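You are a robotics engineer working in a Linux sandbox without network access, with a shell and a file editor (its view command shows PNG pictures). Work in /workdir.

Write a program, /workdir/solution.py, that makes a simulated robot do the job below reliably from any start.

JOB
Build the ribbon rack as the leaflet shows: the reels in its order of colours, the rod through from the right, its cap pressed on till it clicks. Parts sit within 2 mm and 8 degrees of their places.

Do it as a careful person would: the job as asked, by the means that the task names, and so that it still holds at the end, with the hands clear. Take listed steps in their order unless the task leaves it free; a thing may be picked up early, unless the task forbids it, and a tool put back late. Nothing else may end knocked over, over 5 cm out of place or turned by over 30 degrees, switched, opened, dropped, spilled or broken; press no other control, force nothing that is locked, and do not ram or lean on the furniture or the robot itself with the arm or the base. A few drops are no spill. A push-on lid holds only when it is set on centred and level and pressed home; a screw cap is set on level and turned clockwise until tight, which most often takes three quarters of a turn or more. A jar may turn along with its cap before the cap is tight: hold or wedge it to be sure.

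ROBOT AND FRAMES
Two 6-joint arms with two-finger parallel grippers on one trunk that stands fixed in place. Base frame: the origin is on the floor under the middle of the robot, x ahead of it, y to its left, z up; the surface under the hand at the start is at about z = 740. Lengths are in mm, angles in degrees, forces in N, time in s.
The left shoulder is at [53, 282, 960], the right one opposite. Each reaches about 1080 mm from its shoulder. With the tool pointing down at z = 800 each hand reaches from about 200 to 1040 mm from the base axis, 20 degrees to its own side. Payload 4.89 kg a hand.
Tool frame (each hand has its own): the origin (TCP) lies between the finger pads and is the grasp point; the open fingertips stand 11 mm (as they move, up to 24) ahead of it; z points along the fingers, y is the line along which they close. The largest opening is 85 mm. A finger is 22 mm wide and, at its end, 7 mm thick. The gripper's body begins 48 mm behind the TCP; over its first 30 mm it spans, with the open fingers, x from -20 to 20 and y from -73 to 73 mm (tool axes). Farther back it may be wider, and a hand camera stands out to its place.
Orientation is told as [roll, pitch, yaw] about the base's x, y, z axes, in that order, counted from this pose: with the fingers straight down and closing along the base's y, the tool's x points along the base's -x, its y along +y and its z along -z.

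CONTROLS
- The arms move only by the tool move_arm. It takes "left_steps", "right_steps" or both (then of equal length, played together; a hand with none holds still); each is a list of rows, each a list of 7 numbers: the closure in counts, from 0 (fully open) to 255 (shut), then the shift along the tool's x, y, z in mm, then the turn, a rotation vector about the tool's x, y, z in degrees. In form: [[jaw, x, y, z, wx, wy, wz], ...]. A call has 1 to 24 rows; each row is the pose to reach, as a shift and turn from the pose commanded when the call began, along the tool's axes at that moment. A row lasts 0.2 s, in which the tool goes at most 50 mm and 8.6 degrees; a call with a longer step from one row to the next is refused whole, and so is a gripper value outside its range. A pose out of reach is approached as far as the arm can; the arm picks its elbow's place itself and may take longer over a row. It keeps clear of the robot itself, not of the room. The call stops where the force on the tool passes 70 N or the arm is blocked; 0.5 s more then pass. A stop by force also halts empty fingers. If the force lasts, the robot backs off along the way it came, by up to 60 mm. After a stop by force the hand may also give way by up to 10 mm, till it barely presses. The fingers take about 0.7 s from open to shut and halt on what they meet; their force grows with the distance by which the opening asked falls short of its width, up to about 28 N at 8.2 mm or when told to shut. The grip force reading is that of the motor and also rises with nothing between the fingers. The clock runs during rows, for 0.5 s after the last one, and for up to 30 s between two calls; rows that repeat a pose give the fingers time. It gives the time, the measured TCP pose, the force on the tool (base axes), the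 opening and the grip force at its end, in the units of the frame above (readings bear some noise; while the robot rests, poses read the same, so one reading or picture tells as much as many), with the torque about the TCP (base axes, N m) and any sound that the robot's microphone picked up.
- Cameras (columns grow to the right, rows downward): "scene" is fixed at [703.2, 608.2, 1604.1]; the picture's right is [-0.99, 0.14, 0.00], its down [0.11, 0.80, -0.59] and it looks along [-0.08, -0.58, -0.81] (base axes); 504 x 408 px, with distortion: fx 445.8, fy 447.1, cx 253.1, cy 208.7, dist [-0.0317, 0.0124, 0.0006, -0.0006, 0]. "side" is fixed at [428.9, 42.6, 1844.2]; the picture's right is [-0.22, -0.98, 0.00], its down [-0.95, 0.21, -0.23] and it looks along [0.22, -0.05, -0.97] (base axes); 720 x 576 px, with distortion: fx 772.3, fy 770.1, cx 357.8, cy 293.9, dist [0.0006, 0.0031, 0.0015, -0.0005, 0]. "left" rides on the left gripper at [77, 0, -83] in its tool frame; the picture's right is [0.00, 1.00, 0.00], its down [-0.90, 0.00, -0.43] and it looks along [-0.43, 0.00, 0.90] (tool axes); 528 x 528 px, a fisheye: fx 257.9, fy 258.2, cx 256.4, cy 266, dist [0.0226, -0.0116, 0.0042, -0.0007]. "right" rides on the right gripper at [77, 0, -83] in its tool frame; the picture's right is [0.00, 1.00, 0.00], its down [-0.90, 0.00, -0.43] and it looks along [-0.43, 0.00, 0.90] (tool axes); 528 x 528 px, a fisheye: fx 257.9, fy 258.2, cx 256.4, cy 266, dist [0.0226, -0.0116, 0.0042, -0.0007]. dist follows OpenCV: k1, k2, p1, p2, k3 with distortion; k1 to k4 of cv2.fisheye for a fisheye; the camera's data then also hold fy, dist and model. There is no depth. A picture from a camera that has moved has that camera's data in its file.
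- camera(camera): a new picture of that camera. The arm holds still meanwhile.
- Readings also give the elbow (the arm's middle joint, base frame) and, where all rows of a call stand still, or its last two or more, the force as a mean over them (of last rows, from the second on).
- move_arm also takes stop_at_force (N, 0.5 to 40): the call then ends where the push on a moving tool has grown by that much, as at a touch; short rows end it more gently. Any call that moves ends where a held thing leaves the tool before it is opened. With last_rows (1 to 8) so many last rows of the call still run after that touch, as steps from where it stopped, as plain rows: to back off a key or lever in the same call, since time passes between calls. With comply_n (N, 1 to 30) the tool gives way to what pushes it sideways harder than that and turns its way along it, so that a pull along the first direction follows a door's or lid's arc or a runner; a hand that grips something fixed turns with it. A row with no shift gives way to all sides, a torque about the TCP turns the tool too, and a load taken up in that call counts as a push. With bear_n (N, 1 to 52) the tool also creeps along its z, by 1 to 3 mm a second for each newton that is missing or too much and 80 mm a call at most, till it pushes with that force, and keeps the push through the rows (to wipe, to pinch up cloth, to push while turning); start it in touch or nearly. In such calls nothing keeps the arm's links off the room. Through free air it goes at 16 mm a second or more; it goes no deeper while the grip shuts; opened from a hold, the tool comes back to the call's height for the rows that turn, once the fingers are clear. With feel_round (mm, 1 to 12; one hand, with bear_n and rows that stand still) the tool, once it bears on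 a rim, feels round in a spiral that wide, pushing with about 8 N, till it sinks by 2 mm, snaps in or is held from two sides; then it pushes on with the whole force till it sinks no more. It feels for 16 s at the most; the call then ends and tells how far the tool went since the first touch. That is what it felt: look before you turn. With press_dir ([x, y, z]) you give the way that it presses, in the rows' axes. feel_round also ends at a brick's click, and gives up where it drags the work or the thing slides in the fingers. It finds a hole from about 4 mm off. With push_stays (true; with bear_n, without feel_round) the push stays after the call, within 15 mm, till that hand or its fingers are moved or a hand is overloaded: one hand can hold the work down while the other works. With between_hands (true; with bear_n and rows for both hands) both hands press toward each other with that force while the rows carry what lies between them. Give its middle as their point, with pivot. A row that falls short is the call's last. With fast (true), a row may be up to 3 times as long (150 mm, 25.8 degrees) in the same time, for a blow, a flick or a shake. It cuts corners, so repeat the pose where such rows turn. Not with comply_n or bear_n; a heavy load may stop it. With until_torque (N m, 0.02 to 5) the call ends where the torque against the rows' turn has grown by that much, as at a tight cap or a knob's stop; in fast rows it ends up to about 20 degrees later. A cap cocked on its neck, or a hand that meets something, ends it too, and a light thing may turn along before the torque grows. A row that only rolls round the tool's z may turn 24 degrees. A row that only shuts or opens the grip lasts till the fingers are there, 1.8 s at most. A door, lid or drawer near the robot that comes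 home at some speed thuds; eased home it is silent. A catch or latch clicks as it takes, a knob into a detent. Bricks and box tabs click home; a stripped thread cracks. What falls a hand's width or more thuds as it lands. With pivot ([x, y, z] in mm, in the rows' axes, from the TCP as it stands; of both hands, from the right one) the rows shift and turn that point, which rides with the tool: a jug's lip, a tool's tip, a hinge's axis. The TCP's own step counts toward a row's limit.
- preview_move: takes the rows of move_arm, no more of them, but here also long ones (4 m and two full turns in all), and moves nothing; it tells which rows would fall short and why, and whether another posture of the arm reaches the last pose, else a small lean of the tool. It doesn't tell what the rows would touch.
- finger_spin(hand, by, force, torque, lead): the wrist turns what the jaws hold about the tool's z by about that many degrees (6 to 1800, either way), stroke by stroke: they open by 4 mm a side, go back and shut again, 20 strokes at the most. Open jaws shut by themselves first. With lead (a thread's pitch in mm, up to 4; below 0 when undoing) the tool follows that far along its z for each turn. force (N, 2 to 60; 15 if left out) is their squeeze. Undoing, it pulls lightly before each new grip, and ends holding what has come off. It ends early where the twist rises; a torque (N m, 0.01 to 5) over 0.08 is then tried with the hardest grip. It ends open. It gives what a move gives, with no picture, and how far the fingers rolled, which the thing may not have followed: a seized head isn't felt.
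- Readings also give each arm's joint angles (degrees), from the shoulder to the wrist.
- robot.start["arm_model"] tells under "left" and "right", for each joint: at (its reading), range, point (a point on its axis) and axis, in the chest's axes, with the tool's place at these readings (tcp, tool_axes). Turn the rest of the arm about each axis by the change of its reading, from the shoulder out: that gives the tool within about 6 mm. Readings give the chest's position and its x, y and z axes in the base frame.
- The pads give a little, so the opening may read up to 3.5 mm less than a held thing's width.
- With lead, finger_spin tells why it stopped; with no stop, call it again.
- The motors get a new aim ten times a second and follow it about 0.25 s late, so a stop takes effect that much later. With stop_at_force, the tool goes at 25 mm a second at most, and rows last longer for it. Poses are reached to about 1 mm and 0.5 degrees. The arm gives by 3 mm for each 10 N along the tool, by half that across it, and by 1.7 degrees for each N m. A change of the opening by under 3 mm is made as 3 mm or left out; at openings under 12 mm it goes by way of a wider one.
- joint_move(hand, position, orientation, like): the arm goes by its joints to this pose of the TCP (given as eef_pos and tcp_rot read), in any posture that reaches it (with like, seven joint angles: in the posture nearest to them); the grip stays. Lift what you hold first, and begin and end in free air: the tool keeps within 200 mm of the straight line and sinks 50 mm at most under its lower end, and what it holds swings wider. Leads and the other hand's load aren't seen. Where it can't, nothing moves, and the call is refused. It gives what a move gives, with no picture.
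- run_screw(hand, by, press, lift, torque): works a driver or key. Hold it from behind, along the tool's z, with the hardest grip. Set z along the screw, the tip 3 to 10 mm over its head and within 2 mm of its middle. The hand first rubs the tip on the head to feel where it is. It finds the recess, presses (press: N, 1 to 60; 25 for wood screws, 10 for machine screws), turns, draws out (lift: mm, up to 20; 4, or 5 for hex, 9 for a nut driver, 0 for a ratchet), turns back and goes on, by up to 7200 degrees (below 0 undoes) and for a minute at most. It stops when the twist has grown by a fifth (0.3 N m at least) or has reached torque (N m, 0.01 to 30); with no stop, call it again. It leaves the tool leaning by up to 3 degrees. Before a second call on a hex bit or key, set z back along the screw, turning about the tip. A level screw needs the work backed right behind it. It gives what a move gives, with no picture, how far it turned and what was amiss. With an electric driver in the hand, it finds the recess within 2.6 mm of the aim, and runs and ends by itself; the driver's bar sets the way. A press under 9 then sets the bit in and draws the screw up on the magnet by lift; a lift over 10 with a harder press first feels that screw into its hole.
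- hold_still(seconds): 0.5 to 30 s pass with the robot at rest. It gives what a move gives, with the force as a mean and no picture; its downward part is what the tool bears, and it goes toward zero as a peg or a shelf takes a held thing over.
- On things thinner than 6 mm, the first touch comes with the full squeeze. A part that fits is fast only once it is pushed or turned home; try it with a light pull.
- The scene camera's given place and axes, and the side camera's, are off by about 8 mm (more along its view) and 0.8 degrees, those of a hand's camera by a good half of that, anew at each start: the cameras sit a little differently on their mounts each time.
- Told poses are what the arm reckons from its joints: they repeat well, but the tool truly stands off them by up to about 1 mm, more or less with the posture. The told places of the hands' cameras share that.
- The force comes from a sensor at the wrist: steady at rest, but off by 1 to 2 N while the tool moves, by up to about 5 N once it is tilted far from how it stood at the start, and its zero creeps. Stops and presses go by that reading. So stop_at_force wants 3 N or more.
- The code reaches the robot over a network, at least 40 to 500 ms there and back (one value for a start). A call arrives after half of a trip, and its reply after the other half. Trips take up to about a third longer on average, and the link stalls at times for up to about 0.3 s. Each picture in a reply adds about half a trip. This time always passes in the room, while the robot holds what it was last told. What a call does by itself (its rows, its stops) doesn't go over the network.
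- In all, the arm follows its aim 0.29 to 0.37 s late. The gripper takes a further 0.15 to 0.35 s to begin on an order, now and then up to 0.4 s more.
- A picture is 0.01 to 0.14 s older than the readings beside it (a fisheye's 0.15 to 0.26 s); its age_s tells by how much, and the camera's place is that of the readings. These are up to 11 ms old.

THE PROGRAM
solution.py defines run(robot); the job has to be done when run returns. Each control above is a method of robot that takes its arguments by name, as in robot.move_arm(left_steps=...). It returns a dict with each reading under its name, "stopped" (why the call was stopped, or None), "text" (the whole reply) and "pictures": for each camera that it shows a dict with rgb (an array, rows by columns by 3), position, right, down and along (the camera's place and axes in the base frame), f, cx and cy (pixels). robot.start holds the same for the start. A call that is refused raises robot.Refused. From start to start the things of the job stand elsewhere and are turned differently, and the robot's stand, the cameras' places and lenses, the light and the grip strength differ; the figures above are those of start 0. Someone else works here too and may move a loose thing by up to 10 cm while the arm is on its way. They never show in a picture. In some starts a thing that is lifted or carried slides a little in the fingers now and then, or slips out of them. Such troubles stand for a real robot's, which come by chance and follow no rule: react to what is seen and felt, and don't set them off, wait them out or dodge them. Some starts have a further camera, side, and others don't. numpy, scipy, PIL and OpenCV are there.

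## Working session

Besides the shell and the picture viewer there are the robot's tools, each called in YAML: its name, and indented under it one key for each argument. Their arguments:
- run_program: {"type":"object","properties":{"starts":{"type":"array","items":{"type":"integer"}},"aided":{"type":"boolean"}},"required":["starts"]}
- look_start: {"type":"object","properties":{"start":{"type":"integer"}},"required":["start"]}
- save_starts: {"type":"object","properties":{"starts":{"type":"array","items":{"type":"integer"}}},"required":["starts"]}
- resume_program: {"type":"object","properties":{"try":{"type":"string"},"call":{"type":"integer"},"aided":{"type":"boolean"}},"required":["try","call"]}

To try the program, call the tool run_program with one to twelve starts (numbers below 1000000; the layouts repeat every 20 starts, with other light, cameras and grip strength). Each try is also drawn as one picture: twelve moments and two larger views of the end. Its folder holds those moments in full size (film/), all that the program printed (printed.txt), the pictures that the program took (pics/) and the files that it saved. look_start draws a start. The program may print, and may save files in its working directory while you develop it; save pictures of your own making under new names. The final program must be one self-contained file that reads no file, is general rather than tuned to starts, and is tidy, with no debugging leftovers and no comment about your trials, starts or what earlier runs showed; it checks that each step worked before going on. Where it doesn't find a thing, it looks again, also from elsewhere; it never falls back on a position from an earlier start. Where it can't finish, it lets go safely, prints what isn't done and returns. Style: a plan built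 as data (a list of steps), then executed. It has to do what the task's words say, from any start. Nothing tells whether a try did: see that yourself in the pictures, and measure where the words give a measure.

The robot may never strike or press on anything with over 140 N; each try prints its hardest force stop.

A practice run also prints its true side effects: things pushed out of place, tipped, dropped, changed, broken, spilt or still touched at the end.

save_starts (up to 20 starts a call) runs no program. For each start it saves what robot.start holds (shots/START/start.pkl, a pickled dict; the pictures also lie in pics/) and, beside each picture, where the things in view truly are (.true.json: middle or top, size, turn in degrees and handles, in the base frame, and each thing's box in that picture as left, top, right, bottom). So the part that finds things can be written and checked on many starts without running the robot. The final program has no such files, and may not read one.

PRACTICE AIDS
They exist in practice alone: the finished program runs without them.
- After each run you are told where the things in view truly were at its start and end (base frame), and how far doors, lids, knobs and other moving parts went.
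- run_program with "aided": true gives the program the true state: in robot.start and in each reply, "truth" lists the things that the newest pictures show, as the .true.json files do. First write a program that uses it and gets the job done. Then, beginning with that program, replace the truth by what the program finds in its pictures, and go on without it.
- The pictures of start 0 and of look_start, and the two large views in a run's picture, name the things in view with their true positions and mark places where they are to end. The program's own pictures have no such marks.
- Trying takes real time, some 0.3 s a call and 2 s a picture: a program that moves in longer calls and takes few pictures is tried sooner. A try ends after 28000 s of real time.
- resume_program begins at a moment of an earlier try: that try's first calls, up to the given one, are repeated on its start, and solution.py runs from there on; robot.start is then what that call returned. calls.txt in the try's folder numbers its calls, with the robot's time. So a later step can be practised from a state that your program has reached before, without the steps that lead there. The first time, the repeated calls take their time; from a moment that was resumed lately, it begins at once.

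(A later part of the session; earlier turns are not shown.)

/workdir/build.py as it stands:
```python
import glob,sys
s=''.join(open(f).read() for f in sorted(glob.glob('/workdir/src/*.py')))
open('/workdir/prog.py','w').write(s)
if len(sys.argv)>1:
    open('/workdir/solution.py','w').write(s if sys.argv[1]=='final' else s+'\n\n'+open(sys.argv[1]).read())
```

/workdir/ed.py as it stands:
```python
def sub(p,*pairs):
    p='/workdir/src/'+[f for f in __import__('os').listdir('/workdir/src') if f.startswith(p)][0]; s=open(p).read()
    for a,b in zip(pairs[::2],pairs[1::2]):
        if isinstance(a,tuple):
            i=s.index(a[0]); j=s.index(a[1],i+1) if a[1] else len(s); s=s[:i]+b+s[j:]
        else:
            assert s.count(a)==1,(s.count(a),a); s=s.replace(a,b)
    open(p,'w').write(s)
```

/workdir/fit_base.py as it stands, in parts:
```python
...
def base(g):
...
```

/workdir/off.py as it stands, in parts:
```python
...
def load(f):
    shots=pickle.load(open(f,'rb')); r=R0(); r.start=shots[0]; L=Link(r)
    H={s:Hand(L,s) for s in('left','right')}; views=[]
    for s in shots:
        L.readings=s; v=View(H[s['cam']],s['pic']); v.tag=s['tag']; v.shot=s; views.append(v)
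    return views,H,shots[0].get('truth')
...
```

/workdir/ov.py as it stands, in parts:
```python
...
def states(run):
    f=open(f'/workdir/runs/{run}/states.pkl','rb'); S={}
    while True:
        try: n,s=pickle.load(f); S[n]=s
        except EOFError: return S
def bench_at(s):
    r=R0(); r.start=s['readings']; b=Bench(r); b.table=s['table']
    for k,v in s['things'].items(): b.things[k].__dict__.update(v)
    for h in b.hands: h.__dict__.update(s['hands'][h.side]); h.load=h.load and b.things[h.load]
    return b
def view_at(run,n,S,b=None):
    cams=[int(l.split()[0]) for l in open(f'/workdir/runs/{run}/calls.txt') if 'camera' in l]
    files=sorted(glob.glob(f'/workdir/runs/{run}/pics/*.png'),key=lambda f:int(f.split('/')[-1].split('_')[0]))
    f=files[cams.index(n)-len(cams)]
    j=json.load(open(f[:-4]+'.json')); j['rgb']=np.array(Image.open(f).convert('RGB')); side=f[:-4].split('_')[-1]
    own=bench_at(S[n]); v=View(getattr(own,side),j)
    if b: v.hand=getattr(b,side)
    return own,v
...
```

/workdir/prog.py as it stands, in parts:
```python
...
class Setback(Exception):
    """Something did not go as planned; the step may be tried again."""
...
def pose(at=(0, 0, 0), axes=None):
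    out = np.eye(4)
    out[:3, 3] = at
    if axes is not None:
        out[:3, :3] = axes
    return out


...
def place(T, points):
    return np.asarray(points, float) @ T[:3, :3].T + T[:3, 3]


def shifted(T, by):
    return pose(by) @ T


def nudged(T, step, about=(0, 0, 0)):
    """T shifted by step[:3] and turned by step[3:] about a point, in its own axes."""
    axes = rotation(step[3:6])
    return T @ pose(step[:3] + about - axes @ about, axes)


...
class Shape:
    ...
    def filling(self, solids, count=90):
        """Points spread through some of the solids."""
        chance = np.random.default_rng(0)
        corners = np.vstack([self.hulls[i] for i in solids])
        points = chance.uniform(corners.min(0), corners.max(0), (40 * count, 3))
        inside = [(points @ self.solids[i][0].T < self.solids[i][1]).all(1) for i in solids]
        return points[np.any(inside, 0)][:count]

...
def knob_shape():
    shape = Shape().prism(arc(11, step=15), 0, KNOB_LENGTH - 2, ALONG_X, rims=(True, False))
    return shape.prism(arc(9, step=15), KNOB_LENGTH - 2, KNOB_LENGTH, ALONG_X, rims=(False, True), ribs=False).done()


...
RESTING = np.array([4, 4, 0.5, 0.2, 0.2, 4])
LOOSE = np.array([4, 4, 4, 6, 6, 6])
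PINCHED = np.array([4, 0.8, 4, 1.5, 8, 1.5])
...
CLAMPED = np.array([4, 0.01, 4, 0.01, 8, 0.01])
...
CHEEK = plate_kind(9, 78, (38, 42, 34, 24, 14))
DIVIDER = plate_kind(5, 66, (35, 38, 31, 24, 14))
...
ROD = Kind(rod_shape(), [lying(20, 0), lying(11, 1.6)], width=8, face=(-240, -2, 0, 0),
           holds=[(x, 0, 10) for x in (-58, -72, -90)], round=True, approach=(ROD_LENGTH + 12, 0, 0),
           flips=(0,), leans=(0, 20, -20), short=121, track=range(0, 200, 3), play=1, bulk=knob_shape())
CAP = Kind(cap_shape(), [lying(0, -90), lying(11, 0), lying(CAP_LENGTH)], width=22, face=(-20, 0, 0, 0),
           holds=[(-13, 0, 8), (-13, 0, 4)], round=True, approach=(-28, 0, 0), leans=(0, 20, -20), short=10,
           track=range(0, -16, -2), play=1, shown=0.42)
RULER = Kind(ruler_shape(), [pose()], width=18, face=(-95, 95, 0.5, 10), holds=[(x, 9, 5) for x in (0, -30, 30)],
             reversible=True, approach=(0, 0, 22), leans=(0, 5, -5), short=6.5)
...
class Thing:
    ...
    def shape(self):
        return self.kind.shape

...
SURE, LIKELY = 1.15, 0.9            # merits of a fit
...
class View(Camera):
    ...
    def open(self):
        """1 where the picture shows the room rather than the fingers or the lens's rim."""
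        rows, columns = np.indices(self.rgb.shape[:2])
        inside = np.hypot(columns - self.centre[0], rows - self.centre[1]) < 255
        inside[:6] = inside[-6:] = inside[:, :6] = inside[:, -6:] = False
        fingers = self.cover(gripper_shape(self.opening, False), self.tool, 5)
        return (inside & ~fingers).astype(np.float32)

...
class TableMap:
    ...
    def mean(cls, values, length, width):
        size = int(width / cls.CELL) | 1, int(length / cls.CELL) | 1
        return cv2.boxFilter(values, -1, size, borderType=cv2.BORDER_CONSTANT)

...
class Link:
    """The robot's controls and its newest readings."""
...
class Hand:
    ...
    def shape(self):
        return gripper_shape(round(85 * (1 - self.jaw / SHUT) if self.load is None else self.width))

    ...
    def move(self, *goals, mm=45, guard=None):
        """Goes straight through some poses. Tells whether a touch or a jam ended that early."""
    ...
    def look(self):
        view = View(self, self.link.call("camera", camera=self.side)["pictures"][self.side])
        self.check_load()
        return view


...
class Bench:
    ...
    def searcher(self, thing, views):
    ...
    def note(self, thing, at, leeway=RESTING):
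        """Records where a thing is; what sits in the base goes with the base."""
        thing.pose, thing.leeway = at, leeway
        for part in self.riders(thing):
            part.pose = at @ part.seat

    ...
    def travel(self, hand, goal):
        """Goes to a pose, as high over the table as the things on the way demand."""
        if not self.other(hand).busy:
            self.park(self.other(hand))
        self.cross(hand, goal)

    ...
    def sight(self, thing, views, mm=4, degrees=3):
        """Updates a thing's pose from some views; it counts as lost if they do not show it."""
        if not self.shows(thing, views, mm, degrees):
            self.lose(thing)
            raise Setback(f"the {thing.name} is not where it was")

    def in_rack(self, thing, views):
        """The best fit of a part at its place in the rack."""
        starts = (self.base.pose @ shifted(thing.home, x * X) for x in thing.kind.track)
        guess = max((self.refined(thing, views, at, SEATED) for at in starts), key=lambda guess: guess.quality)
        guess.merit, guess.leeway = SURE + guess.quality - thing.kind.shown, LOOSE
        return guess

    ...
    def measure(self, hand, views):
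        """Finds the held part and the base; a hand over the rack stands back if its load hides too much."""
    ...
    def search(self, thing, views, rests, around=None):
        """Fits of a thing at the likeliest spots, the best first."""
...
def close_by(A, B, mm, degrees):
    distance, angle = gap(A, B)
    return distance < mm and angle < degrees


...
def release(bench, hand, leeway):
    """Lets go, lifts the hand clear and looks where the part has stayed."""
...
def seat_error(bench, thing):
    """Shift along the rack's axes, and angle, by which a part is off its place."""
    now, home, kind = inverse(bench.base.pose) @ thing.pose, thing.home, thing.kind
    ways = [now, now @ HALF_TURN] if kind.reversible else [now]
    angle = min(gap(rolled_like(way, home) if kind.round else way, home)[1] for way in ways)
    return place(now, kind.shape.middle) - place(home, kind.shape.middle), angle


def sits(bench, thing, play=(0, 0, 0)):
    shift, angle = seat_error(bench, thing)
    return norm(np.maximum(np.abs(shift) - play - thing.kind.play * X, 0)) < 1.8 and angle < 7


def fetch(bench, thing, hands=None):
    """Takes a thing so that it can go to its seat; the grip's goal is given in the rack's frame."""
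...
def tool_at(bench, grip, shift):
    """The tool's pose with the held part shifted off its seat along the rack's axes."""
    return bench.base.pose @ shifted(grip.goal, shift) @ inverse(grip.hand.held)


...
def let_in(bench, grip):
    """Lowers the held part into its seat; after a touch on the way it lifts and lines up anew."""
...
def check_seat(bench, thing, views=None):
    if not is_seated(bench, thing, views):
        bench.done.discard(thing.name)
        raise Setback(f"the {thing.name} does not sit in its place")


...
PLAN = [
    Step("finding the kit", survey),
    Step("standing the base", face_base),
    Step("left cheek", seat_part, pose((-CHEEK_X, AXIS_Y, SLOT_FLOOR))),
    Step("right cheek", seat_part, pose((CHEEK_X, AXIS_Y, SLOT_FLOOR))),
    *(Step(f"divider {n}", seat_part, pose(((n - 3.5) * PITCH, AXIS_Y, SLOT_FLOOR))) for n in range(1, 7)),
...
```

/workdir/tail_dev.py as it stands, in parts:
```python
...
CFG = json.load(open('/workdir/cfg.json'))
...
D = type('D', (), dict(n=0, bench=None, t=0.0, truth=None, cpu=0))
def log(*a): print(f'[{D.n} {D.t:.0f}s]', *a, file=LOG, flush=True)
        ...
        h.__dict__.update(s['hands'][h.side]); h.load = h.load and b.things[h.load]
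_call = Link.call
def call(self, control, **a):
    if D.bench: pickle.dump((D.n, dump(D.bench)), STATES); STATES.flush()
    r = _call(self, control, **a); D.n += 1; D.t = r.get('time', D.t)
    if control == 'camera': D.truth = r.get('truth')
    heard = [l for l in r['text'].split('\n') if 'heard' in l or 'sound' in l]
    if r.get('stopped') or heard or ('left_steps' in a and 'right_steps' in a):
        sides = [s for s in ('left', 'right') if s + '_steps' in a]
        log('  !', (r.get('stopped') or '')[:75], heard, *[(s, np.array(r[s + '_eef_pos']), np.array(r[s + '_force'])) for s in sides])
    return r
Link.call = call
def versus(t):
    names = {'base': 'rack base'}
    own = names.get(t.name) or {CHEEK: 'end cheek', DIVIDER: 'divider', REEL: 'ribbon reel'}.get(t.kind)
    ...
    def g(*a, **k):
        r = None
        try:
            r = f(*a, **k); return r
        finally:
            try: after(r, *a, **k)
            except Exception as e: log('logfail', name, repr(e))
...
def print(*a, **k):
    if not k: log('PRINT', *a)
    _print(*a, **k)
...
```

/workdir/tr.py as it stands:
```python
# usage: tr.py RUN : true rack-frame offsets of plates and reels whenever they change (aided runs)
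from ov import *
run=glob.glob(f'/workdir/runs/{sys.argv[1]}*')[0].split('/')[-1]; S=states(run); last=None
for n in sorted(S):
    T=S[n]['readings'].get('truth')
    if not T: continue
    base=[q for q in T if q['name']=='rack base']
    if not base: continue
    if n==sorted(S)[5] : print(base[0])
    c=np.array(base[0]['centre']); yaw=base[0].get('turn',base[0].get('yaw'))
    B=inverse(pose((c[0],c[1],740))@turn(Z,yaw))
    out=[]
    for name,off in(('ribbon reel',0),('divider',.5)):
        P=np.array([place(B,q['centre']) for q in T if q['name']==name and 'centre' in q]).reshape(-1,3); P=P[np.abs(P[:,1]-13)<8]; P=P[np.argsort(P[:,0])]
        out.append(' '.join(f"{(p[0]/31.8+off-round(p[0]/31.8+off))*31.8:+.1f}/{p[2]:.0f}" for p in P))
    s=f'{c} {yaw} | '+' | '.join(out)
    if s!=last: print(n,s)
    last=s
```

View /workdir/v/a.png

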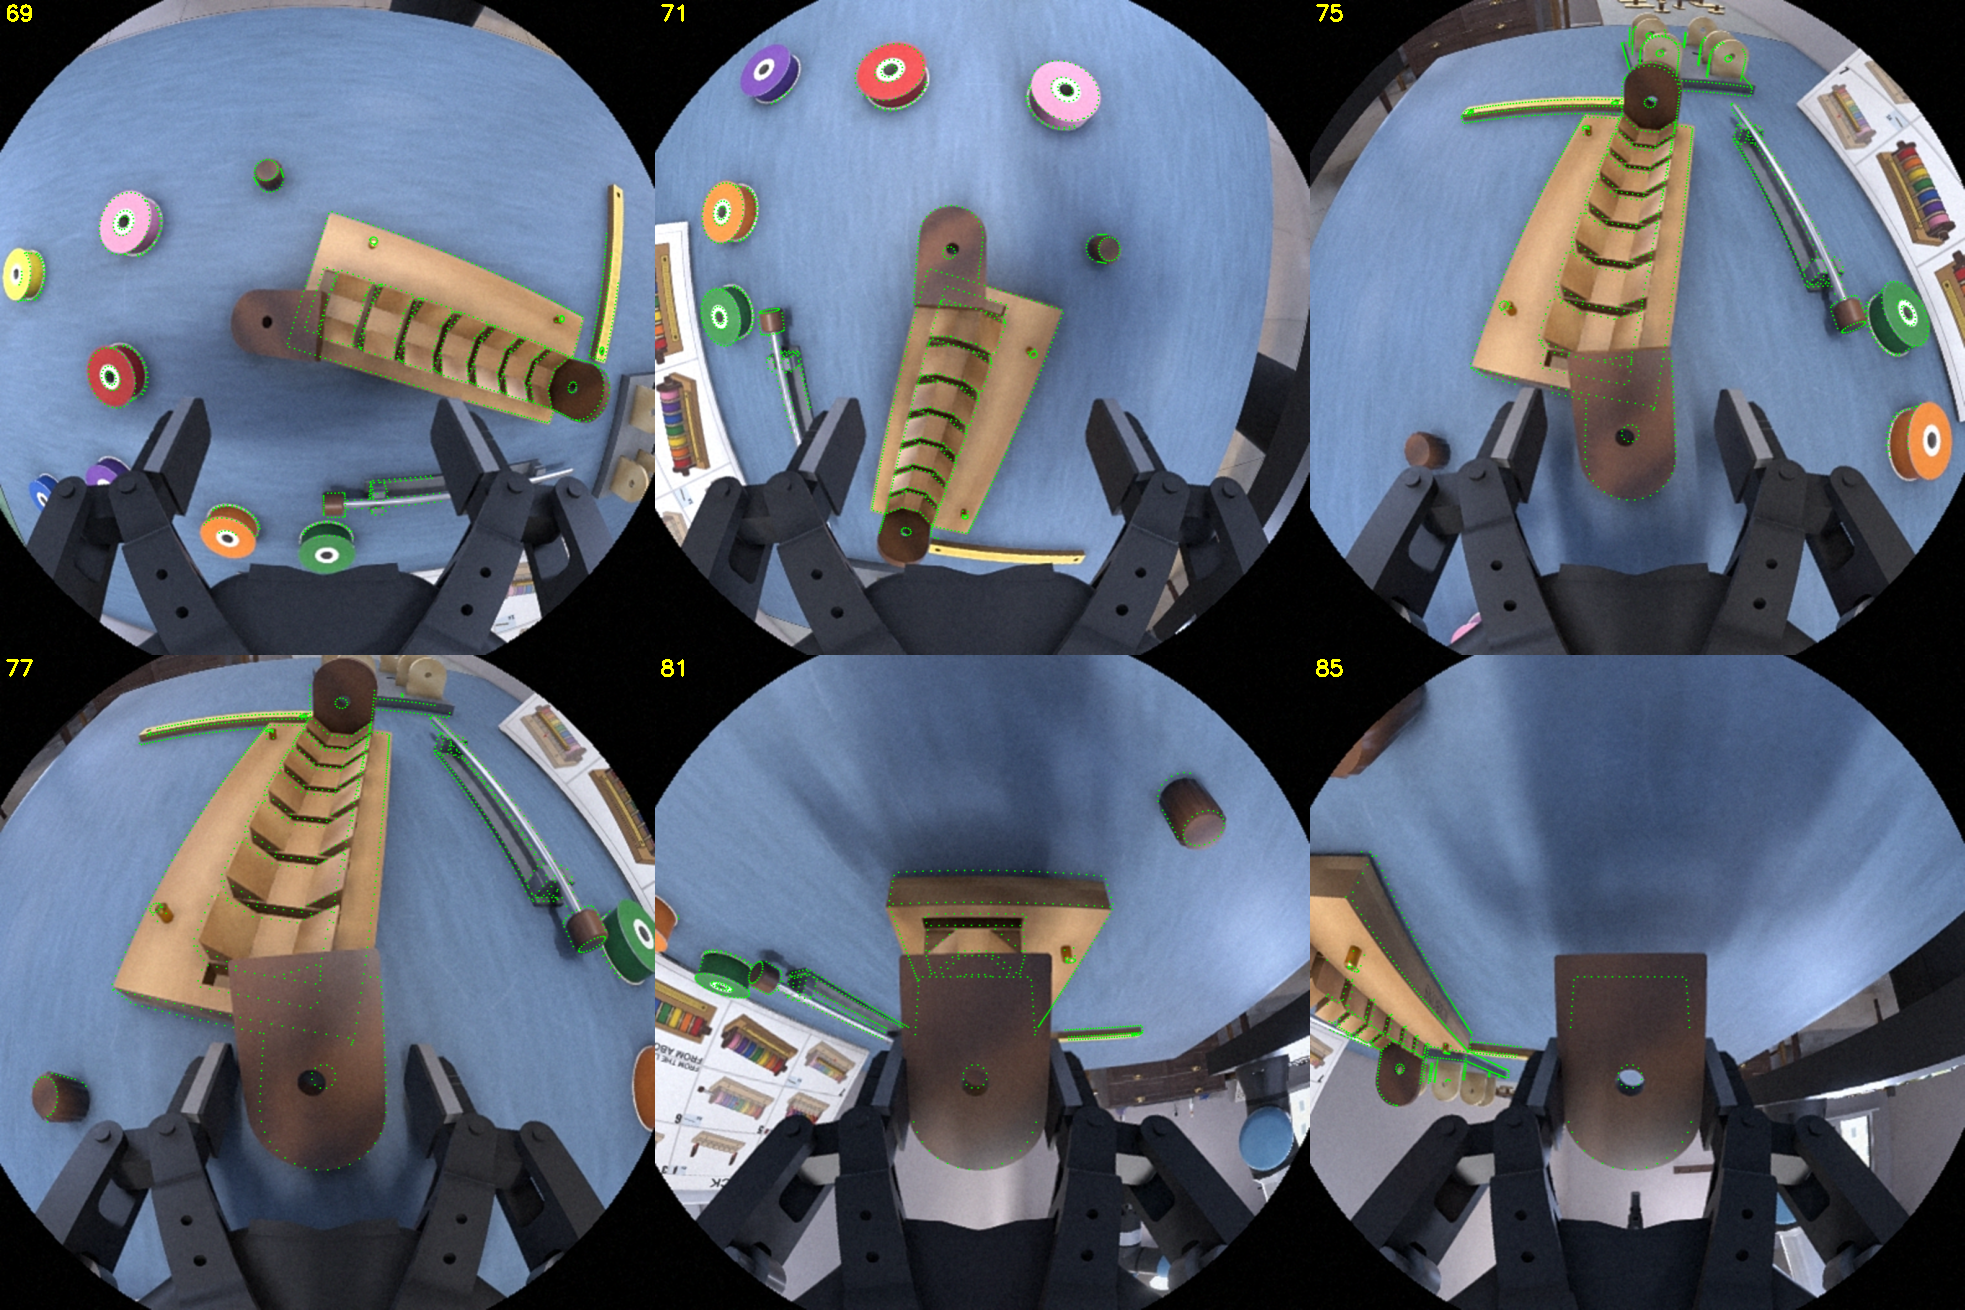

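```bash
cd /workdir && export OMP_NUM_THREADS=1 OPENBLAS_NUM_THREADS=1 && cat > t_z.py <<'E'
from ed import sub
sub('20',
"""CLAMPED = np.array([4, 0.01, 4, 0.01, 8, 0.01])
""","""CLAMPED = np.array([4, 0.01, 4, 0.01, 8, 0.01])
BEDDED = np.array([4, 0.8, 4, 0.5, 1, 0.5])
""",
"""    play: float = 0.0               # and how far from it it still counts as seated
""","""    play: float = 0.0               # and how far from it it still counts as seated
    sway: tuple = (0,)              # angles at which it may lean in its slot
    slip: np.ndarray = field(default_factory=lambda: PINCHED)       # its leeway in the fingers
""",
"reversible=True, approach=(0, 0, 44), short=6, play=1)","reversible=True, approach=(0, 0, 44), short=6, play=1, sway=(0, -2, 2, -4, 4))",
"track=range(0, 200, 3), play=1, bulk=knob_shape())","track=range(0, 200, 3), play=1, slip=CLAMPED, bulk=knob_shape())",
"track=range(0, -16, -2), play=1, shown=0.42)","track=range(0, -16, -2), play=1, slip=BEDDED, shown=0.42)")
sub('50',
"""        starts = (self.base.pose @ shifted(thing.home, x * X) for x in thing.kind.track)
""","""        starts = (self.base.pose @ nudged(thing.home, np.array([x, 0, 0, 0, lean, 0]), 6 * Z)
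                  for x in thing.kind.track for lean in thing.kind.sway)
""",
"""        leeway = CLAMPED if thing.kind is ROD else PINCHED
        guess = self.searcher(thing, views).near(thing.pose, 4, 6, leeway, hand.tool[:3, :3])
""","""        guess = self.searcher(thing, views).near(thing.pose, 4, 6, thing.kind.slip, hand.tool[:3, :3])
""",
"if hand.load.kind in (ROD, CAP):","if hand.load.kind is ROD:",
"""        holders = [self.base, self.things["holder"]] if thing.kind in (CHEEK, DIVIDER, RULER) else []
""","""        slotted = thing.kind in (CHEEK, DIVIDER, RULER) and abs(guess.pose[2, 2]) > 0.9
        holders = [self.base, self.things["holder"]] if slotted else []
""",
("            for rests in (thing.kind.rests, None) if look","        raise Setback(f\"the {thing.name} is nowhere"),
"""            guesses = self.search(thing, views, thing.kind.rests, around)
            if look and thing is not self.base and all(guess.merit < SURE + 0.5 for guess in guesses):
                guesses += self.search(thing, views, None, around)
            best = max(guesses, key=lambda guess: guess.merit + 0.1 * (guess.leeway is RESTING), default=None)
            if best and best.merit > (SURE if look else SURE + 0.3):
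                return self.note(thing, best.pose, best.leeway)
""")
sub('70',
('''    """Measures part and base and corrects the hand, till''',"def let_in"),
'''    """Measures part and base and corrects the hand, till the part stands at a shift from its seat."""
    for _ in range(4):
        bench.measure(grip.hand, pictures() if pictures else [grip.hand.look()])
        tool = tool_at(bench, grip, shift)
        settled, near = (close_by(grip.hand.tool, tool, *limits) for limits in ((2, 1.2), (12, 15)))
        if near:
            grip.hand.move(tool, mm=20)
        else:
            bench.travel(grip.hand, tool)
        if settled:
            break
    if not near:
        raise Setback(f"the {grip.hand.load.name} cannot be lined up with its seat")


''')
sub('80',
('def seat_part','def thirds'),
'''def leaning(bench, thing):
    """A plate that has jammed aslant in its slot would stand in a reel's way."""
    return thing.kind in (CHEEK, DIVIDER) and seat_error(bench, thing)[1] > 2.5


def seat_part(bench, thing):
    """Sets a cheek, a divider, a reel or the ruler into the base."""
    views = None
    for _ in range(3):
        if not sits(bench, thing) or views:
            grip = fetch(bench, thing)
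            let_in(bench, grip)
            thing.pose = bench.base.pose @ thing.home
            views = [release(bench, grip.hand, LOOSE)]
            bench.sight(bench.base, views, 2, 1)
        check_seat(bench, thing, views)
        if not (views and leaning(bench, thing)):
            return


''')
E
python3 t_z.py && python3 build.py tail_dev.py && cat off.py | head -40 && cat > t_z.py <<'E'
from ov import *
import time
run='016_start95'; S=states(run); b=bench_at(S[71]); vs=[view_at(run,n,S,b)[1] for n in (69,71)]
t=b.things['right cheek']; around=place(t.pose,t.kind.filling.mean(0))
for rests in (t.kind.rests,None):
    t0=time.time(); g=b.search(t,vs,rests,around); print([(round(x.merit,2),round(x.quality,2),place(x.pose,t.shape.middle).round(),x.pose[2,:3].round(2)) for x in g[:4]],time.time()-t0)
run='016_start99'; S=states(run)
for ns in ((148,),(152,154),(162,164),(184,)):
    b=bench_at(S[ns[-1]+1]) if ns[-1]+1 in S else None; vs=[view_at(run,n,S,b)[1] for n in ns]; t=b.things['divider 5']
    t0=time.time(); g=b.in_rack(t,vs); t.pose=g.pose; print(ns,g.quality,seat_error(b,t),time.time()-t0)
E
python3 t_z.py
```

```text
# offline helpers
from prog import *
import pickle,glob,time,sys
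from mont import mont
np.set_printoptions(precision=2,suppress=True,linewidth=170)
class R0: pass
def load(f):
    shots=pickle.load(open(f,'rb')); r=R0(); r.start=shots[0]; L=Link(r)
    H={s:Hand(L,s) for s in('left','right')}; views=[]
    for s in shots:
        L.readings=s; v=View(H[s['cam']],s['pic']); v.tag=s['tag']; v.shot=s; views.append(v)
    return views,H,shots[0].get('truth')
def start(n): return load(glob.glob(f'/workdir/runs/00[67]_start{n}/e.pkl')[0])
def draw(v,things,scale=2,crop=False,others=(),col=(0,255,0)):
    im=cv2.resize(v.rgb[:,:,::-1],None,fx=scale,fy=scale,interpolation=cv2.INTER_CUBIC); P=[]
    for i,(sh,T) in enumerate(things):
        idx=v.shown(sh,T,[t for j,t in enumerate(things) if j!=i]+list(others))
        for p in (v.project(place(T,sh.points[idx]))+.5)*scale-.5:
            cv2.circle(im,tuple(int(round(a*4)) for a in p),3,col,-1,cv2.LINE_AA,2); P.append(p)
    if crop and P:
        P=np.array(P); lo=np.maximum(P.min(0)-crop,0).astype(int); hi=(P.max(0)+crop).astype(int); im=im[lo[1]:hi[1],lo[0]:hi[0]]
    return im
def topview(views,h=0):
    return np.dstack([TableMap.of(views,[v.rgb[...,c].astype(np.float32) for v in views],h) for c in (2,1,0)]).astype(np.uint8)
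def cell(p): return tuple(int(round(a)) for a in ((np.array(p[:2])-TableMap.ORIGIN)/TableMap.CELL)[::-1])
def calibrated(n):
    V,H,T=start(n); c=pickle.load(open(f'/workdir/v/cal{n}.pkl','rb'))
    for k,h in H.items(): h.mount,h.offset=c['cal'][k]
    m,f=c['m'],c['f']
    known=[Thing('room',ROOM,pose=on_table(*f,0)),Thing('base',BASE,'wood',c['base'])]
    return V,H,T,known,TableMap.area(m[0]-390,f[0]+170,m[1]-585,m[1]+585)
[(np.float64(1.91), np.float64(0.96), array([ 614., -253.,  762.]), array([ 0.88, -0.12, -0.46])), (np.float64(1.91), np.float64(0.96), array([ 614., -253.,  762.]), array([ 0.88, -0.12, -0.46])), (np.float64(0.95), np.float64(0.34), array([ 596., -255.,  779.]), array([-0.,  0.,  1.])), (np.float64(0.95), np.float64(0.34), array([ 596., -255.,  779.]), array([-0.,  0.,  1.]))] 3.452803134918213
[(np.float64(1.91), np.float64(0.96), array([ 614., -253.,  763.]), array([ 0.88, -0.12, -0.46])), (np.float64(1.91), np.float64(0.95), array([ 614., -253.,  762.]), array([ 0.88, -0.12, -0.46])), (np.float64(1.91), np.float64(0.95), array([ 614., -253.,  763.]), array([ 0.88, -0.11, -0.46])), (np.float64(1.91), np.float64(0.95), array([ 614., -253.,  763.]), array([-0.88,  0.12, -0.46]))] 5.70547890663147
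(148,) 0.9310344827586207 (array([ 1.31, -0.11, -0.08]), np.float64(3.2254667553695535)) 0.08994007110595703
(152, 154) 0.8125 (array([ 1.43, -0.15,  0.  ]), np.float64(2.4191733002679277)) 0.12604188919067383
(162, 164) 0.85 (array([ 1.58, -0.18, -0.08]), np.float64(2.2880230327135167)) 0.12372660636901855
(184,) 0.9 (array([ 0.14,  0.22, -0.01]), np.float64(0.05773038833553141)) 0.06868886947631836
```

```bash
cd /workdir && export OMP_NUM_THREADS=1 OPENBLAS_NUM_THREADS=1 && cat > t_z.py <<'E'
from ed import sub
sub('80',"seat_error(bench, thing)[1] > 2.5","seat_error(bench, thing)[1] > 2",
('def seat_part','def thirds'),
'''def seat_part(bench, thing):
    """Sets a cheek, a divider, a reel or the ruler into the base."""
    if sits(bench, thing):
        return check_seat(bench, thing)
    for _ in range(3):
        grip = fetch(bench, thing)
        let_in(bench, grip)
        thing.pose = bench.base.pose @ thing.home
        views = [release(bench, grip.hand, LOOSE)]
        bench.sight(bench.base, views, 2, 1)
        check_seat(bench, thing, views)
        if not leaning(bench, thing):
            return


''')
s=open('/workdir/tail_dev.py').read()
s=s.replace("""    r = _call(self, control, **a); D.n += 1; D.t = r.get('time', D.t)
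""","""    fumbled = control == 'move_arm' and D.bench and fumble(a)
    r = _call(self, control, **a); D.n += 1; D.t = r.get('time', D.t)
    if fumbled: r['stopped'] = 'practice drop'
""")
s=s.replace("_call = Link.call\n","""_call = Link.call
RNG = np.random.default_rng(int(os.getcwd().split('start')[-1]) + CFG.get('seed', 0))
DROPS = {k: RNG.uniform(0.05, 1) * v for k, v in CFG.get('drops', {}).items()}   # rows of carrying before the fingers open
def fumble(a):
    for h in D.bench.hands:
        rows = a.get(h.side + '_steps')
        if rows and h.load and h.load.name in DROPS and 'stop_at_force' not in a:
            name = h.load.name; i = int(DROPS[name]) + 1; DROPS[name] -= len(rows)
            if i < min(len(rows), 15):
                del DROPS[name]; at = rows[max(i, 1) - 1][1:]; jaw = int(max(0, 255 * (1 - (h.load.kind.width + 16) / 85)))
                a[h.side + '_steps'] = rows[:max(i, 1)] + [[jaw, *at]] * 5 + [[255, *at]] * 5
                return True
""")
open('/workdir/tail_dev.py','w').write(s)
E
python3 t_z.py && python3 build.py tail_dev.py && echo '{"resume":{"try":"016_start99","call":383}}' > cfg.json
```

```text
(no output)
```

resume_program:
  try: "016_start99"
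  call: 383
  aided: true

```text
start 99: the program ran to its end; ended at 968 s after 80 calls; force stops 0; side effects: none; picture: runs/017_start99/film.png
truly, at the start (base frame, mm): rack base middle [688.0, -56.0, 758.0], turned -89.0 degrees; end cheek middle [752.0, 237.0, 784.0], turned -119.0 degrees; divider middle [696.0, 321.0, 778.0], turned -119.0 degrees; divider middle [673.0, 281.0, 778.0], turned -119.0 degrees; divider middle [628.0, 201.0, 778.0], turned -119.0 degrees; divider middle [774.0, 278.0, 778.0], turned -119.0 degrees; divider middle [729.0, 197.0, 778.0], turned -119.0 degrees; divider middle [707.0, 157.0, 778.0], turned -119.0 degrees; end cheek middle [651.0, 241.0, 784.0], turned -119.0 degrees; ribbon reel middle [774.0, -435.0, 751.0], turned 119.0 degrees; ribbon reel middle [815.0, -311.0, 751.0], turned -113.0 degrees; ribbon reel middle [569.0, -553.0, 751.0], turned -129.0 degrees; ribbon reel middle [694.0, -279.0, 751.0], turned 150.0 degrees; ribbon reel middle [756.0, -610.0, 751.0], turned -135.0 degrees; ribbon reel middle [855.0, -428.0, 751.0], turned -90.0 degrees; ribbon reel middle [522.0, -380.0, 751.0], turned -80.0 degrees
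truly, at the end (base frame, mm): rack base middle [688.0, -55.0, 758.0], turned -89.0 degrees; end cheek middle [699.0, 58.0, 787.0], turned -89.0 degrees; divider middle [703.0, -134.0, 781.0], turned -89.0 degrees; divider middle [703.0, -103.0, 781.0], turned -89.0 degrees; divider middle [701.0, -39.0, 781.0], turned -89.0 degrees; divider middle [702.0, -71.0, 781.0], turned -89.0 degrees; divider middle [700.0, -8.0, 781.0], turned -89.0 degrees; divider middle [699.0, 24.0, 781.0], turned -89.0 degrees; end cheek middle [704.0, -168.0, 787.0], turned -89.0 degrees; ribbon reel middle [699.0, 40.0, 790.0], turned 1.0 degrees; ribbon reel middle [700.0, 8.0, 790.0], turned -179.0 degrees; ribbon reel middle [700.0, -23.0, 790.0], turned 1.0 degrees; ribbon reel middle [701.0, -55.0, 790.0], turned 1.0 degrees; ribbon reel middle [702.0, -86.0, 790.0], turned -179.0 degrees; ribbon reel middle [703.0, -120.0, 790.0], turned 1.0 degrees; ribbon reel middle [704.0, -150.0, 789.0], turned 1.0 degrees
the rack is built
```

```bash
cd /workdir && export OMP_NUM_THREADS=1 OPENBLAS_NUM_THREADS=1 && cut -c1-170 runs/017_start99/log.txt | head -70; python3 tr.py 017_start99 | tail -3
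```

```text
[383 0s] STEP cap cpu 1
[383 0s]   grip cap left c1.5 t4/4 s0
[386 801s]   sight cap m2.06 q0.85 n41 moved[ 0.6 -0.  -0. ] 0.3deg cpu0.1 
[388 804s]   sight cap m1.76 q0.62 n30 moved[ 0.1 -0.2 -0.1] 0.1deg cpu0.1 
[389 806s]   fingers left 0 -> 22.1
[393 816s]   held cap m1.22 q0.84 n27 moved[ 0.1 -0.1 -0. ] 0.9deg cpu0.1  w 22.1
[393 816s]   sight base m0.54 q0.53 n16 moved[ 2.5 -0.2 -0.1] 1.0deg cpu0.4 err[-0.1 -0.1 -0. ]
[395 819s]   sight base m1.40 q0.82 n516 moved[ 0.3 -0.1 -0.4] 0.1deg cpu0.3 err[ 0.1 -0.3  0. ]
[399 828s]   fingers left 28 -> 28.0
[404 840s]   ! stopped in row 6 (left hand): the force on the tool changed by as much as w [] ('left', array([697.7,  99.6, 803.3]), array([-0.2,  0.4, -0.8]))
[405 841s]   !  [] ('left', array([697. , 101. , 803.2]), array([-0.6,  0.2, -0.5])) ('right', array([ 705.3, -202.5,  802.8]), array([-0.6,  0.1, -0.5]))
[406 842s]   !  [] ('left', array([697. , 101. , 803.2]), array([ 0.1,  0. , -0.3])) ('right', array([ 704.6, -201.1,  802.7]), array([-0.1, -0.6, -0.5]))
[407 843s]   !  [] ('left', array([697.3,  99.8, 803.4]), array([-0.3,  0.1, -0.4])) ('right', array([ 704.6, -201.1,  802.7]), array([ 0.2, -0.7,  0. ]))
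[408 844s]   !  [] ('left', array([697.4,  99.1, 803.3]), array([-0.3,  2.4, -0.7])) ('right', array([ 704.9, -200.6,  802.7]), array([ 0.1, -2.8,  0.2]))
[409 845s]   !  [] ('left', array([697.2,  99.1, 803.3]), array([-0.2,  3.5, -0.2])) ('right', array([ 705.3, -200.3,  803.1]), array([ 0. , -4.2, -0.1]))
[410 846s]   !  [] ('left', array([697.9,  98.9, 803.3]), array([-0.4,  7.1,  0.1])) ('right', array([ 705. , -200.2,  803.1]), array([-0.1, -7.6, -0.1]))
[411 847s]   !  [] ('left', array([697.8,  99.4, 803.3]), array([-0.2,  7.9,  0. ])) ('right', array([ 705. , -199.8,  803. ]), array([ 0.1, -9. ,  0.2]))
[412 848s]   !  ['heard: snap'] ('left', array([697.5,  98.5, 803.9]), array([-0.1,  9.8,  0.9])) ('right', array([ 705.1, -199.8,  803. ]), array([  0.1, -10.3,  -0.1]))
[413 849s]   !  [] ('left', array([697.1, 106.4, 803.7]), array([-0.3,  0.4, -0.5])) ('right', array([ 705.4, -207.2,  803.2]), array([-0.4, -0.3, -0.2]))
[420 868s]   sight base m1.37 q0.73 n1352 moved[ 0.3 -0.  -0.4] 0.1deg cpu0.8 err[ 0.3 -0.5 -0.2]
[420 868s]   in_rack cap 2 q0.72 n61 [-2.3  0.3 -0. ]
[420 868s] STEP ruler cpu 5
[420 868s]   grip ruler right c2.3 t0/5 s5
[424 884s]   sight ruler m2.34 q1.00 n144 moved[-0.2  0.1  0.3] 0.1deg cpu0.2 
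[426 887s]   sight ruler m2.32 q1.00 n144 moved[-0.1 -0.1  0.2] 0.1deg cpu0.2 
[427 889s]   fingers right 0 -> 17.9
[429 892s]   held ruler m1.64 q0.96 n118 moved[-0.1  0.1  0.3] 0.2deg cpu0.2  w 17.9
[429 892s]   sight base m0.95 q0.53 n251 moved[-0.5  0.2  0.2] 0.1deg cpu0.3 err[-0.2 -0.2  0. ]
[432 897s]   fingers right 24 -> 24.1
[434 899s]   sight base m1.14 q0.65 n427 moved[0.3 0.1 0.2] 0.1deg cpu0.4 err[ 0.1 -0.1  0.1]
[434 899s]   in_rack ruler 1 q0.99 n143 [-0.1  0.6  0.2]
[434 899s] STEP centring the reels cpu 11
[440 914s]   sight base m1.42 q0.77 n1814 moved[ 0.1 -0.2 -0.3] 0.1deg cpu0.9 err[ 0.3 -0.3 -0.2]
[440 914s]   in_rack red reel 2 q0.92 n120 [0.2 0.  0.2]
[440 914s]   in_rack orange reel 2 q0.82 n106 [1.  0.1 0.3]
[444 922s]   sight base m1.45 q0.79 n1928 moved[-0.5  0.3  0.4] 0.1deg cpu0.8 err[ 0.  -0.1  0. ]
[444 922s]   in_rack yellow reel 2 q0.81 n96 [-0.4 -0.   0. ]
[444 922s]   in_rack green reel 2 q0.95 n133 [ 0.2 -0.1 -0.1]
[444 922s]   in_rack blue reel 2 q0.92 n111 [-0.1 -0.   0. ]
[450 937s]   sight base m1.44 q0.77 n1835 moved[-0.3 -0.   0.2] 0.1deg cpu0.8 err[-0.2 -0.2  0.1]
[450 937s]   in_rack purple reel 2 q0.91 n117 [0.7 0.1 0.1]
[450 937s]   in_rack pink reel 2 q0.72 n96 [-1.7 -0.  -0.1]
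[453 948s]   fingers right 51 -> 52.9
[455 950s]   fingers right 64 -> 64.1
[460 960s]   sight base m1.49 q0.80 n1907 moved[-0.   0.1  0.2] 0.2deg cpu0.8 err[-0.2 -0.1  0. ]
[460 960s]   in_rack purple reel 2 q0.95 n122 [ 0.9 -0.1  0.2]
[460 960s]   in_rack pink reel 2 q0.89 n117 [-0.6 -0.  -0. ]
[463 968s] PRINT the rack is built
[463 968s] END cpu 16 rss 207
453 [688. -55. 758.] -89.0 | +0.6/50 +0.8/50 +0.0/50 +0.2/50 -0.6/50 +1.7/50 -1.1/50 | +0.7/41 +0.9/41 +0.1/41 +0.3/41 +0.6/41 -0.3/41
454 [688. -55. 758.] -89.0 | +0.6/50 +0.8/50 +0.0/50 +0.2/50 -0.6/50 +1.7/50 -0.1/51 | +0.7/41 +0.9/41 +0.1/41 +0.3/41 +0.6/41 -0.3/41
455 [688. -55. 758.] -89.0 | +0.6/50 +0.8/50 +0.0/50 +0.2/50 -0.6/50 +1.7/50 -0.1/49 | +0.7/41 +0.9/41 +0.1/41 +0.3/41 +0.6/41 -0.3/41
```

View /workdir/runs/017_start99/film.png

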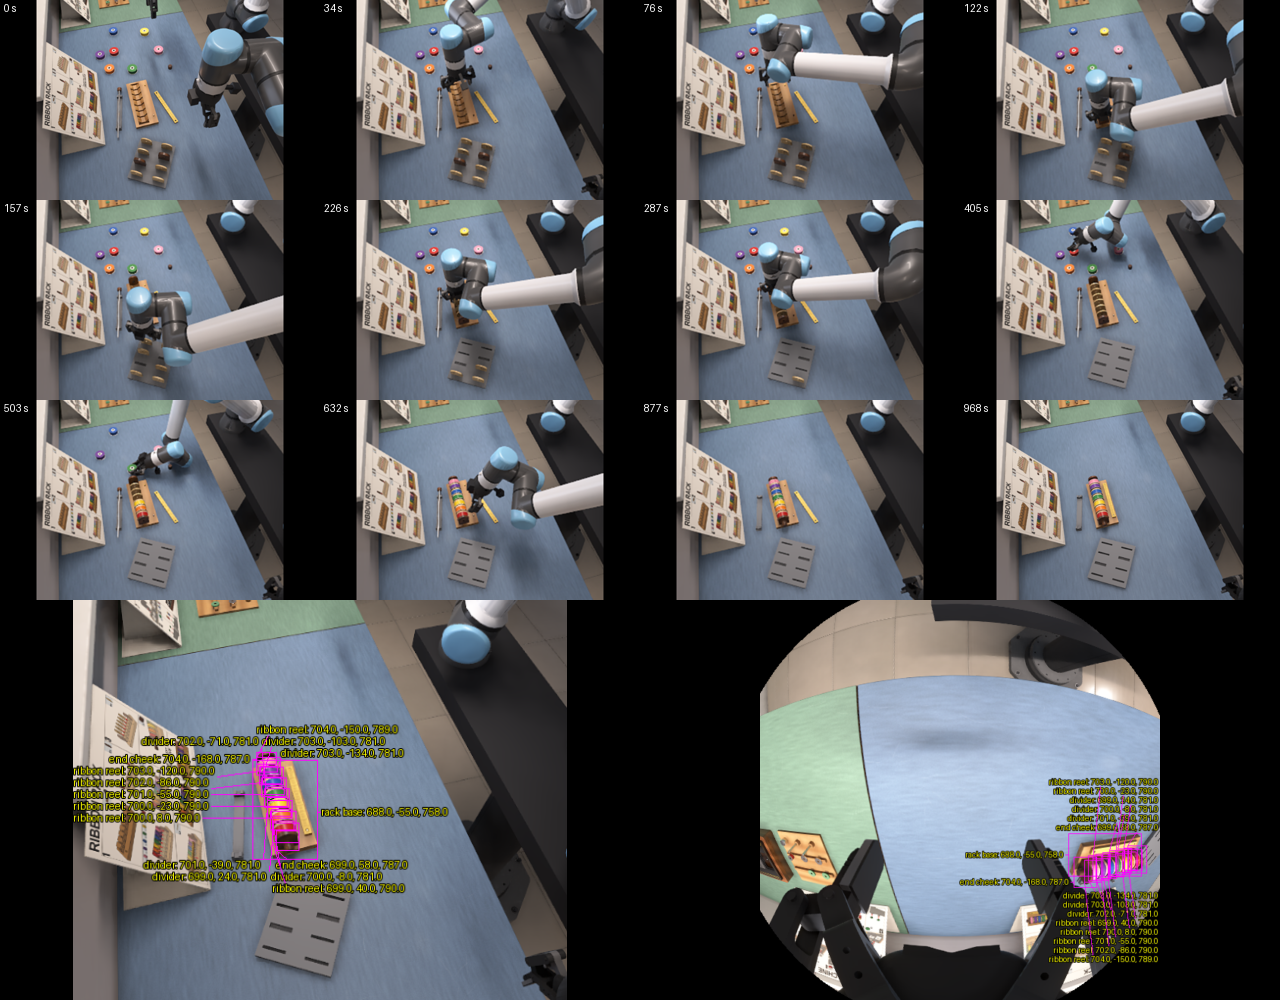

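```bash
cd /workdir && export OMP_NUM_THREADS=1 OPENBLAS_NUM_THREADS=1 && cat > ends.py <<'E'
# usage: ends.py RUNPREFIX... : rod, cap, ruler offsets from the last rack views of each run
from ov import *
import re
for d in sorted(sum((glob.glob(f'/workdir/runs/{p}*') for p in sys.argv[1:]),[])):
    run=d.split('/')[-1]; L=open(d+'/log.txt').read()
    if 'STEP centring' not in L: continue
    S=states(run); first=int(re.findall(r'\[(\d+) \d+s\] STEP centring',L)[-1])
    cams=[n for n in (int(l.split()[0]) for l in open(d+'/calls.txt') if 'camera' in l) if n>first]
    out=run
    for name,ns in (('cap',cams[:2]),('rod',cams[-2:]),('ruler',cams[:2]),('left cheek',cams[:2]),('right cheek',cams[-2:])):
        b=bench_at(S[ns[-1]]); t=b.things[name]; vs=[view_at(run,n,S,b)[1] for n in ns]
        if t.home is None: t.home=[p.seat for p in PLAN if p.title==name][0]
        g=b.in_rack(t,vs); t.pose=g.pose; e,a=seat_error(b,t); out+=f' | {name} q{g.quality:.2f} {e.round(1)} {a:.0f}d'
    print(out.replace('  ',' '))
E
python3 ends.py 013 016 017
```

```text
013_start81 | cap q0.93 [-1.  0.7 0.3] 0d | rod q1.00 [-0. 0. 0.] 0d | ruler q0.88 [-0.4 0.1 0.3] 0d | left cheek q0.87 [-0.1 0.2 0.1] 0d | right cheek q0.93 [-0.2 -0.1 0. ] 0d
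013_start82 | cap q0.91 [-1.3 0.4 0.1] 0d | rod q1.00 [-0.2 0.  0. ] 0d | ruler q0.94 [0.1 0.3 0.5] 0d | left cheek q0.83 [-0.2 0.1 0. ] 0d | right cheek q0.91 [-0.3 0.3 0.2] 0d
013_start84 | cap q0.91 [-1.  0.3 0. ] 0d | rod q0.97 [ 0.1 -0.  0. ] 0d | ruler q0.89 [-0.3 0.2 0.4] 0d | left cheek q0.86 [-0.2 0.1 0. ] 0d | right cheek q0.88 [ 0. -0.1 0. ] 0d
013_start85 | cap q0.98 [-1.4 0.8 0.3] 0d | rod q0.87 [ 0.4 -0. -0. ] 0d | ruler q0.81 [0. 0.3 0.1] 1d | left cheek q0.87 [ 0.1 0.3 -0.1] 0d | right cheek q0.82 [-0.1 0.1 -0.2] 0d
013_start86 | cap q0.84 [-0.9 -0.3 0.1] 0d | rod q0.85 [0.5 0. 0. ] 0d | ruler q0.89 [-0.6 0.3 0.3] 0d | left cheek q0.83 [ 0.2 -0.3 -0.2] 0d | right cheek q0.94 [-0.1 0.2 -0. ] 0d
013_start87 | cap q0.86 [-1.1 0.3 0.4] 0d | rod q0.95 [-0.1 0.1 0. ] 0d | ruler q0.85 [0.3 0.1 0.5] 0d | left cheek q0.80 [ 0. -0.  0.2] 0d | right cheek q0.96 [-0.1 0.  0.1] 0d
013_start88 | cap q0.85 [-0.7 0.3 0.2] 0d | rod q0.94 [0.4 0. 0. ] 0d | ruler q0.96 [-0.3 0.1 0.3] 0d | left cheek q0.82 [-0.1 -0.1 -0.1] 0d | right cheek q0.88 [ 0.1 -0.  0.1] 1d
016_start103 | cap q0.91 [-0.7 -0.2 0. ] 0d | rod q1.00 [0.1 0. 0. ] 0d | ruler q0.91 [0.1 0.1 0.2] 0d | left cheek q0.82 [ 0.6 0.3 -0.1] 1d | right cheek q0.85 [0.2 0.1 0.1] 0d
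016_start90 | cap q0.96 [-0.3 0.5 0.2] 0d | rod q0.95 [-0. 0. -0.] 0d | ruler q0.82 [-0.3 -0.  0.3] 0d | left cheek q0.71 [ 1.  0.1 -0.2] 2d | right cheek q0.92 [-0.2 0.2 0. ] 0d
016_start91 | cap q0.98 [-0.6 0.2 0.1] 0d | rod q0.78 [ 0. 0. -0.] 0d | ruler q0.86 [-0.3 0.2 0.3] 0d | left cheek q0.80 [ 0.6 0. -0.1] 2d | right cheek q0.76 [0. 0.2 0. ] 1d
016_start93 | cap q0.95 [-0.8 0.3 0. ] 0d | rod q0.94 [-0.3 0.  0. ] 0d | ruler q0.86 [-0.5 0.3 0.3] 0d | left cheek q0.84 [ 0.4 0.1 -0.1] 1d | right cheek q0.87 [-0.2 0.2 0.1] 1d
016_start94 | cap q1.00 [-2.1 0.2 0.2] 0d | rod q0.96 [0.5 0. 0. ] 0d | ruler q0.85 [-0.1 -0.2 0.4] 0d | left cheek q0.90 [0.1 0.1 0. ] 0d | right cheek q0.85 [0.1 0.2 0.1] 0d
016_start95 | cap q0.78 [-1.4 0.6 0.4] 0d | rod q0.97 [-0.1 0.  0. ] 0d | ruler q0.85 [-0.6 0.3 0.4] 0d | left cheek q0.74 [-0.3 0.3 0.2] 0d | right cheek q0.90 [0. 0.2 0.1] 0d
016_start97 | cap q0.93 [-0.5 0.3 0.2] 0d | rod q1.00 [-0.1 -0.  0. ] 0d | ruler q0.90 [-0.  0.4 0.3] 0d | left cheek q0.80 [0.5 0.2 0.1] 1d | right cheek q0.90 [0. 0. 0.1] 1d
016_start98 | cap q0.89 [0.1 0.4 0.1] 0d | rod q0.83 [ 0.8 -0. -0. ] 0d | ruler q0.95 [-0.  0.3 0.4] 0d | left cheek q0.83 [-0.2 0.1 -0.1] 1d | right cheek q0.75 [ 0. -0.1 -0.1] 1d
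017_start99 | cap q0.91 [-2.  0.1 0.1] 0d | rod q0.96 [ 0.6 -0. -0. ] 0d | ruler q0.92 [-0.4 0.2 0.3] 0d | left cheek q0.89 [-0.  0.3 0.2] 0d | right cheek q0.88 [0.3 0.2 0.1] 0d
```

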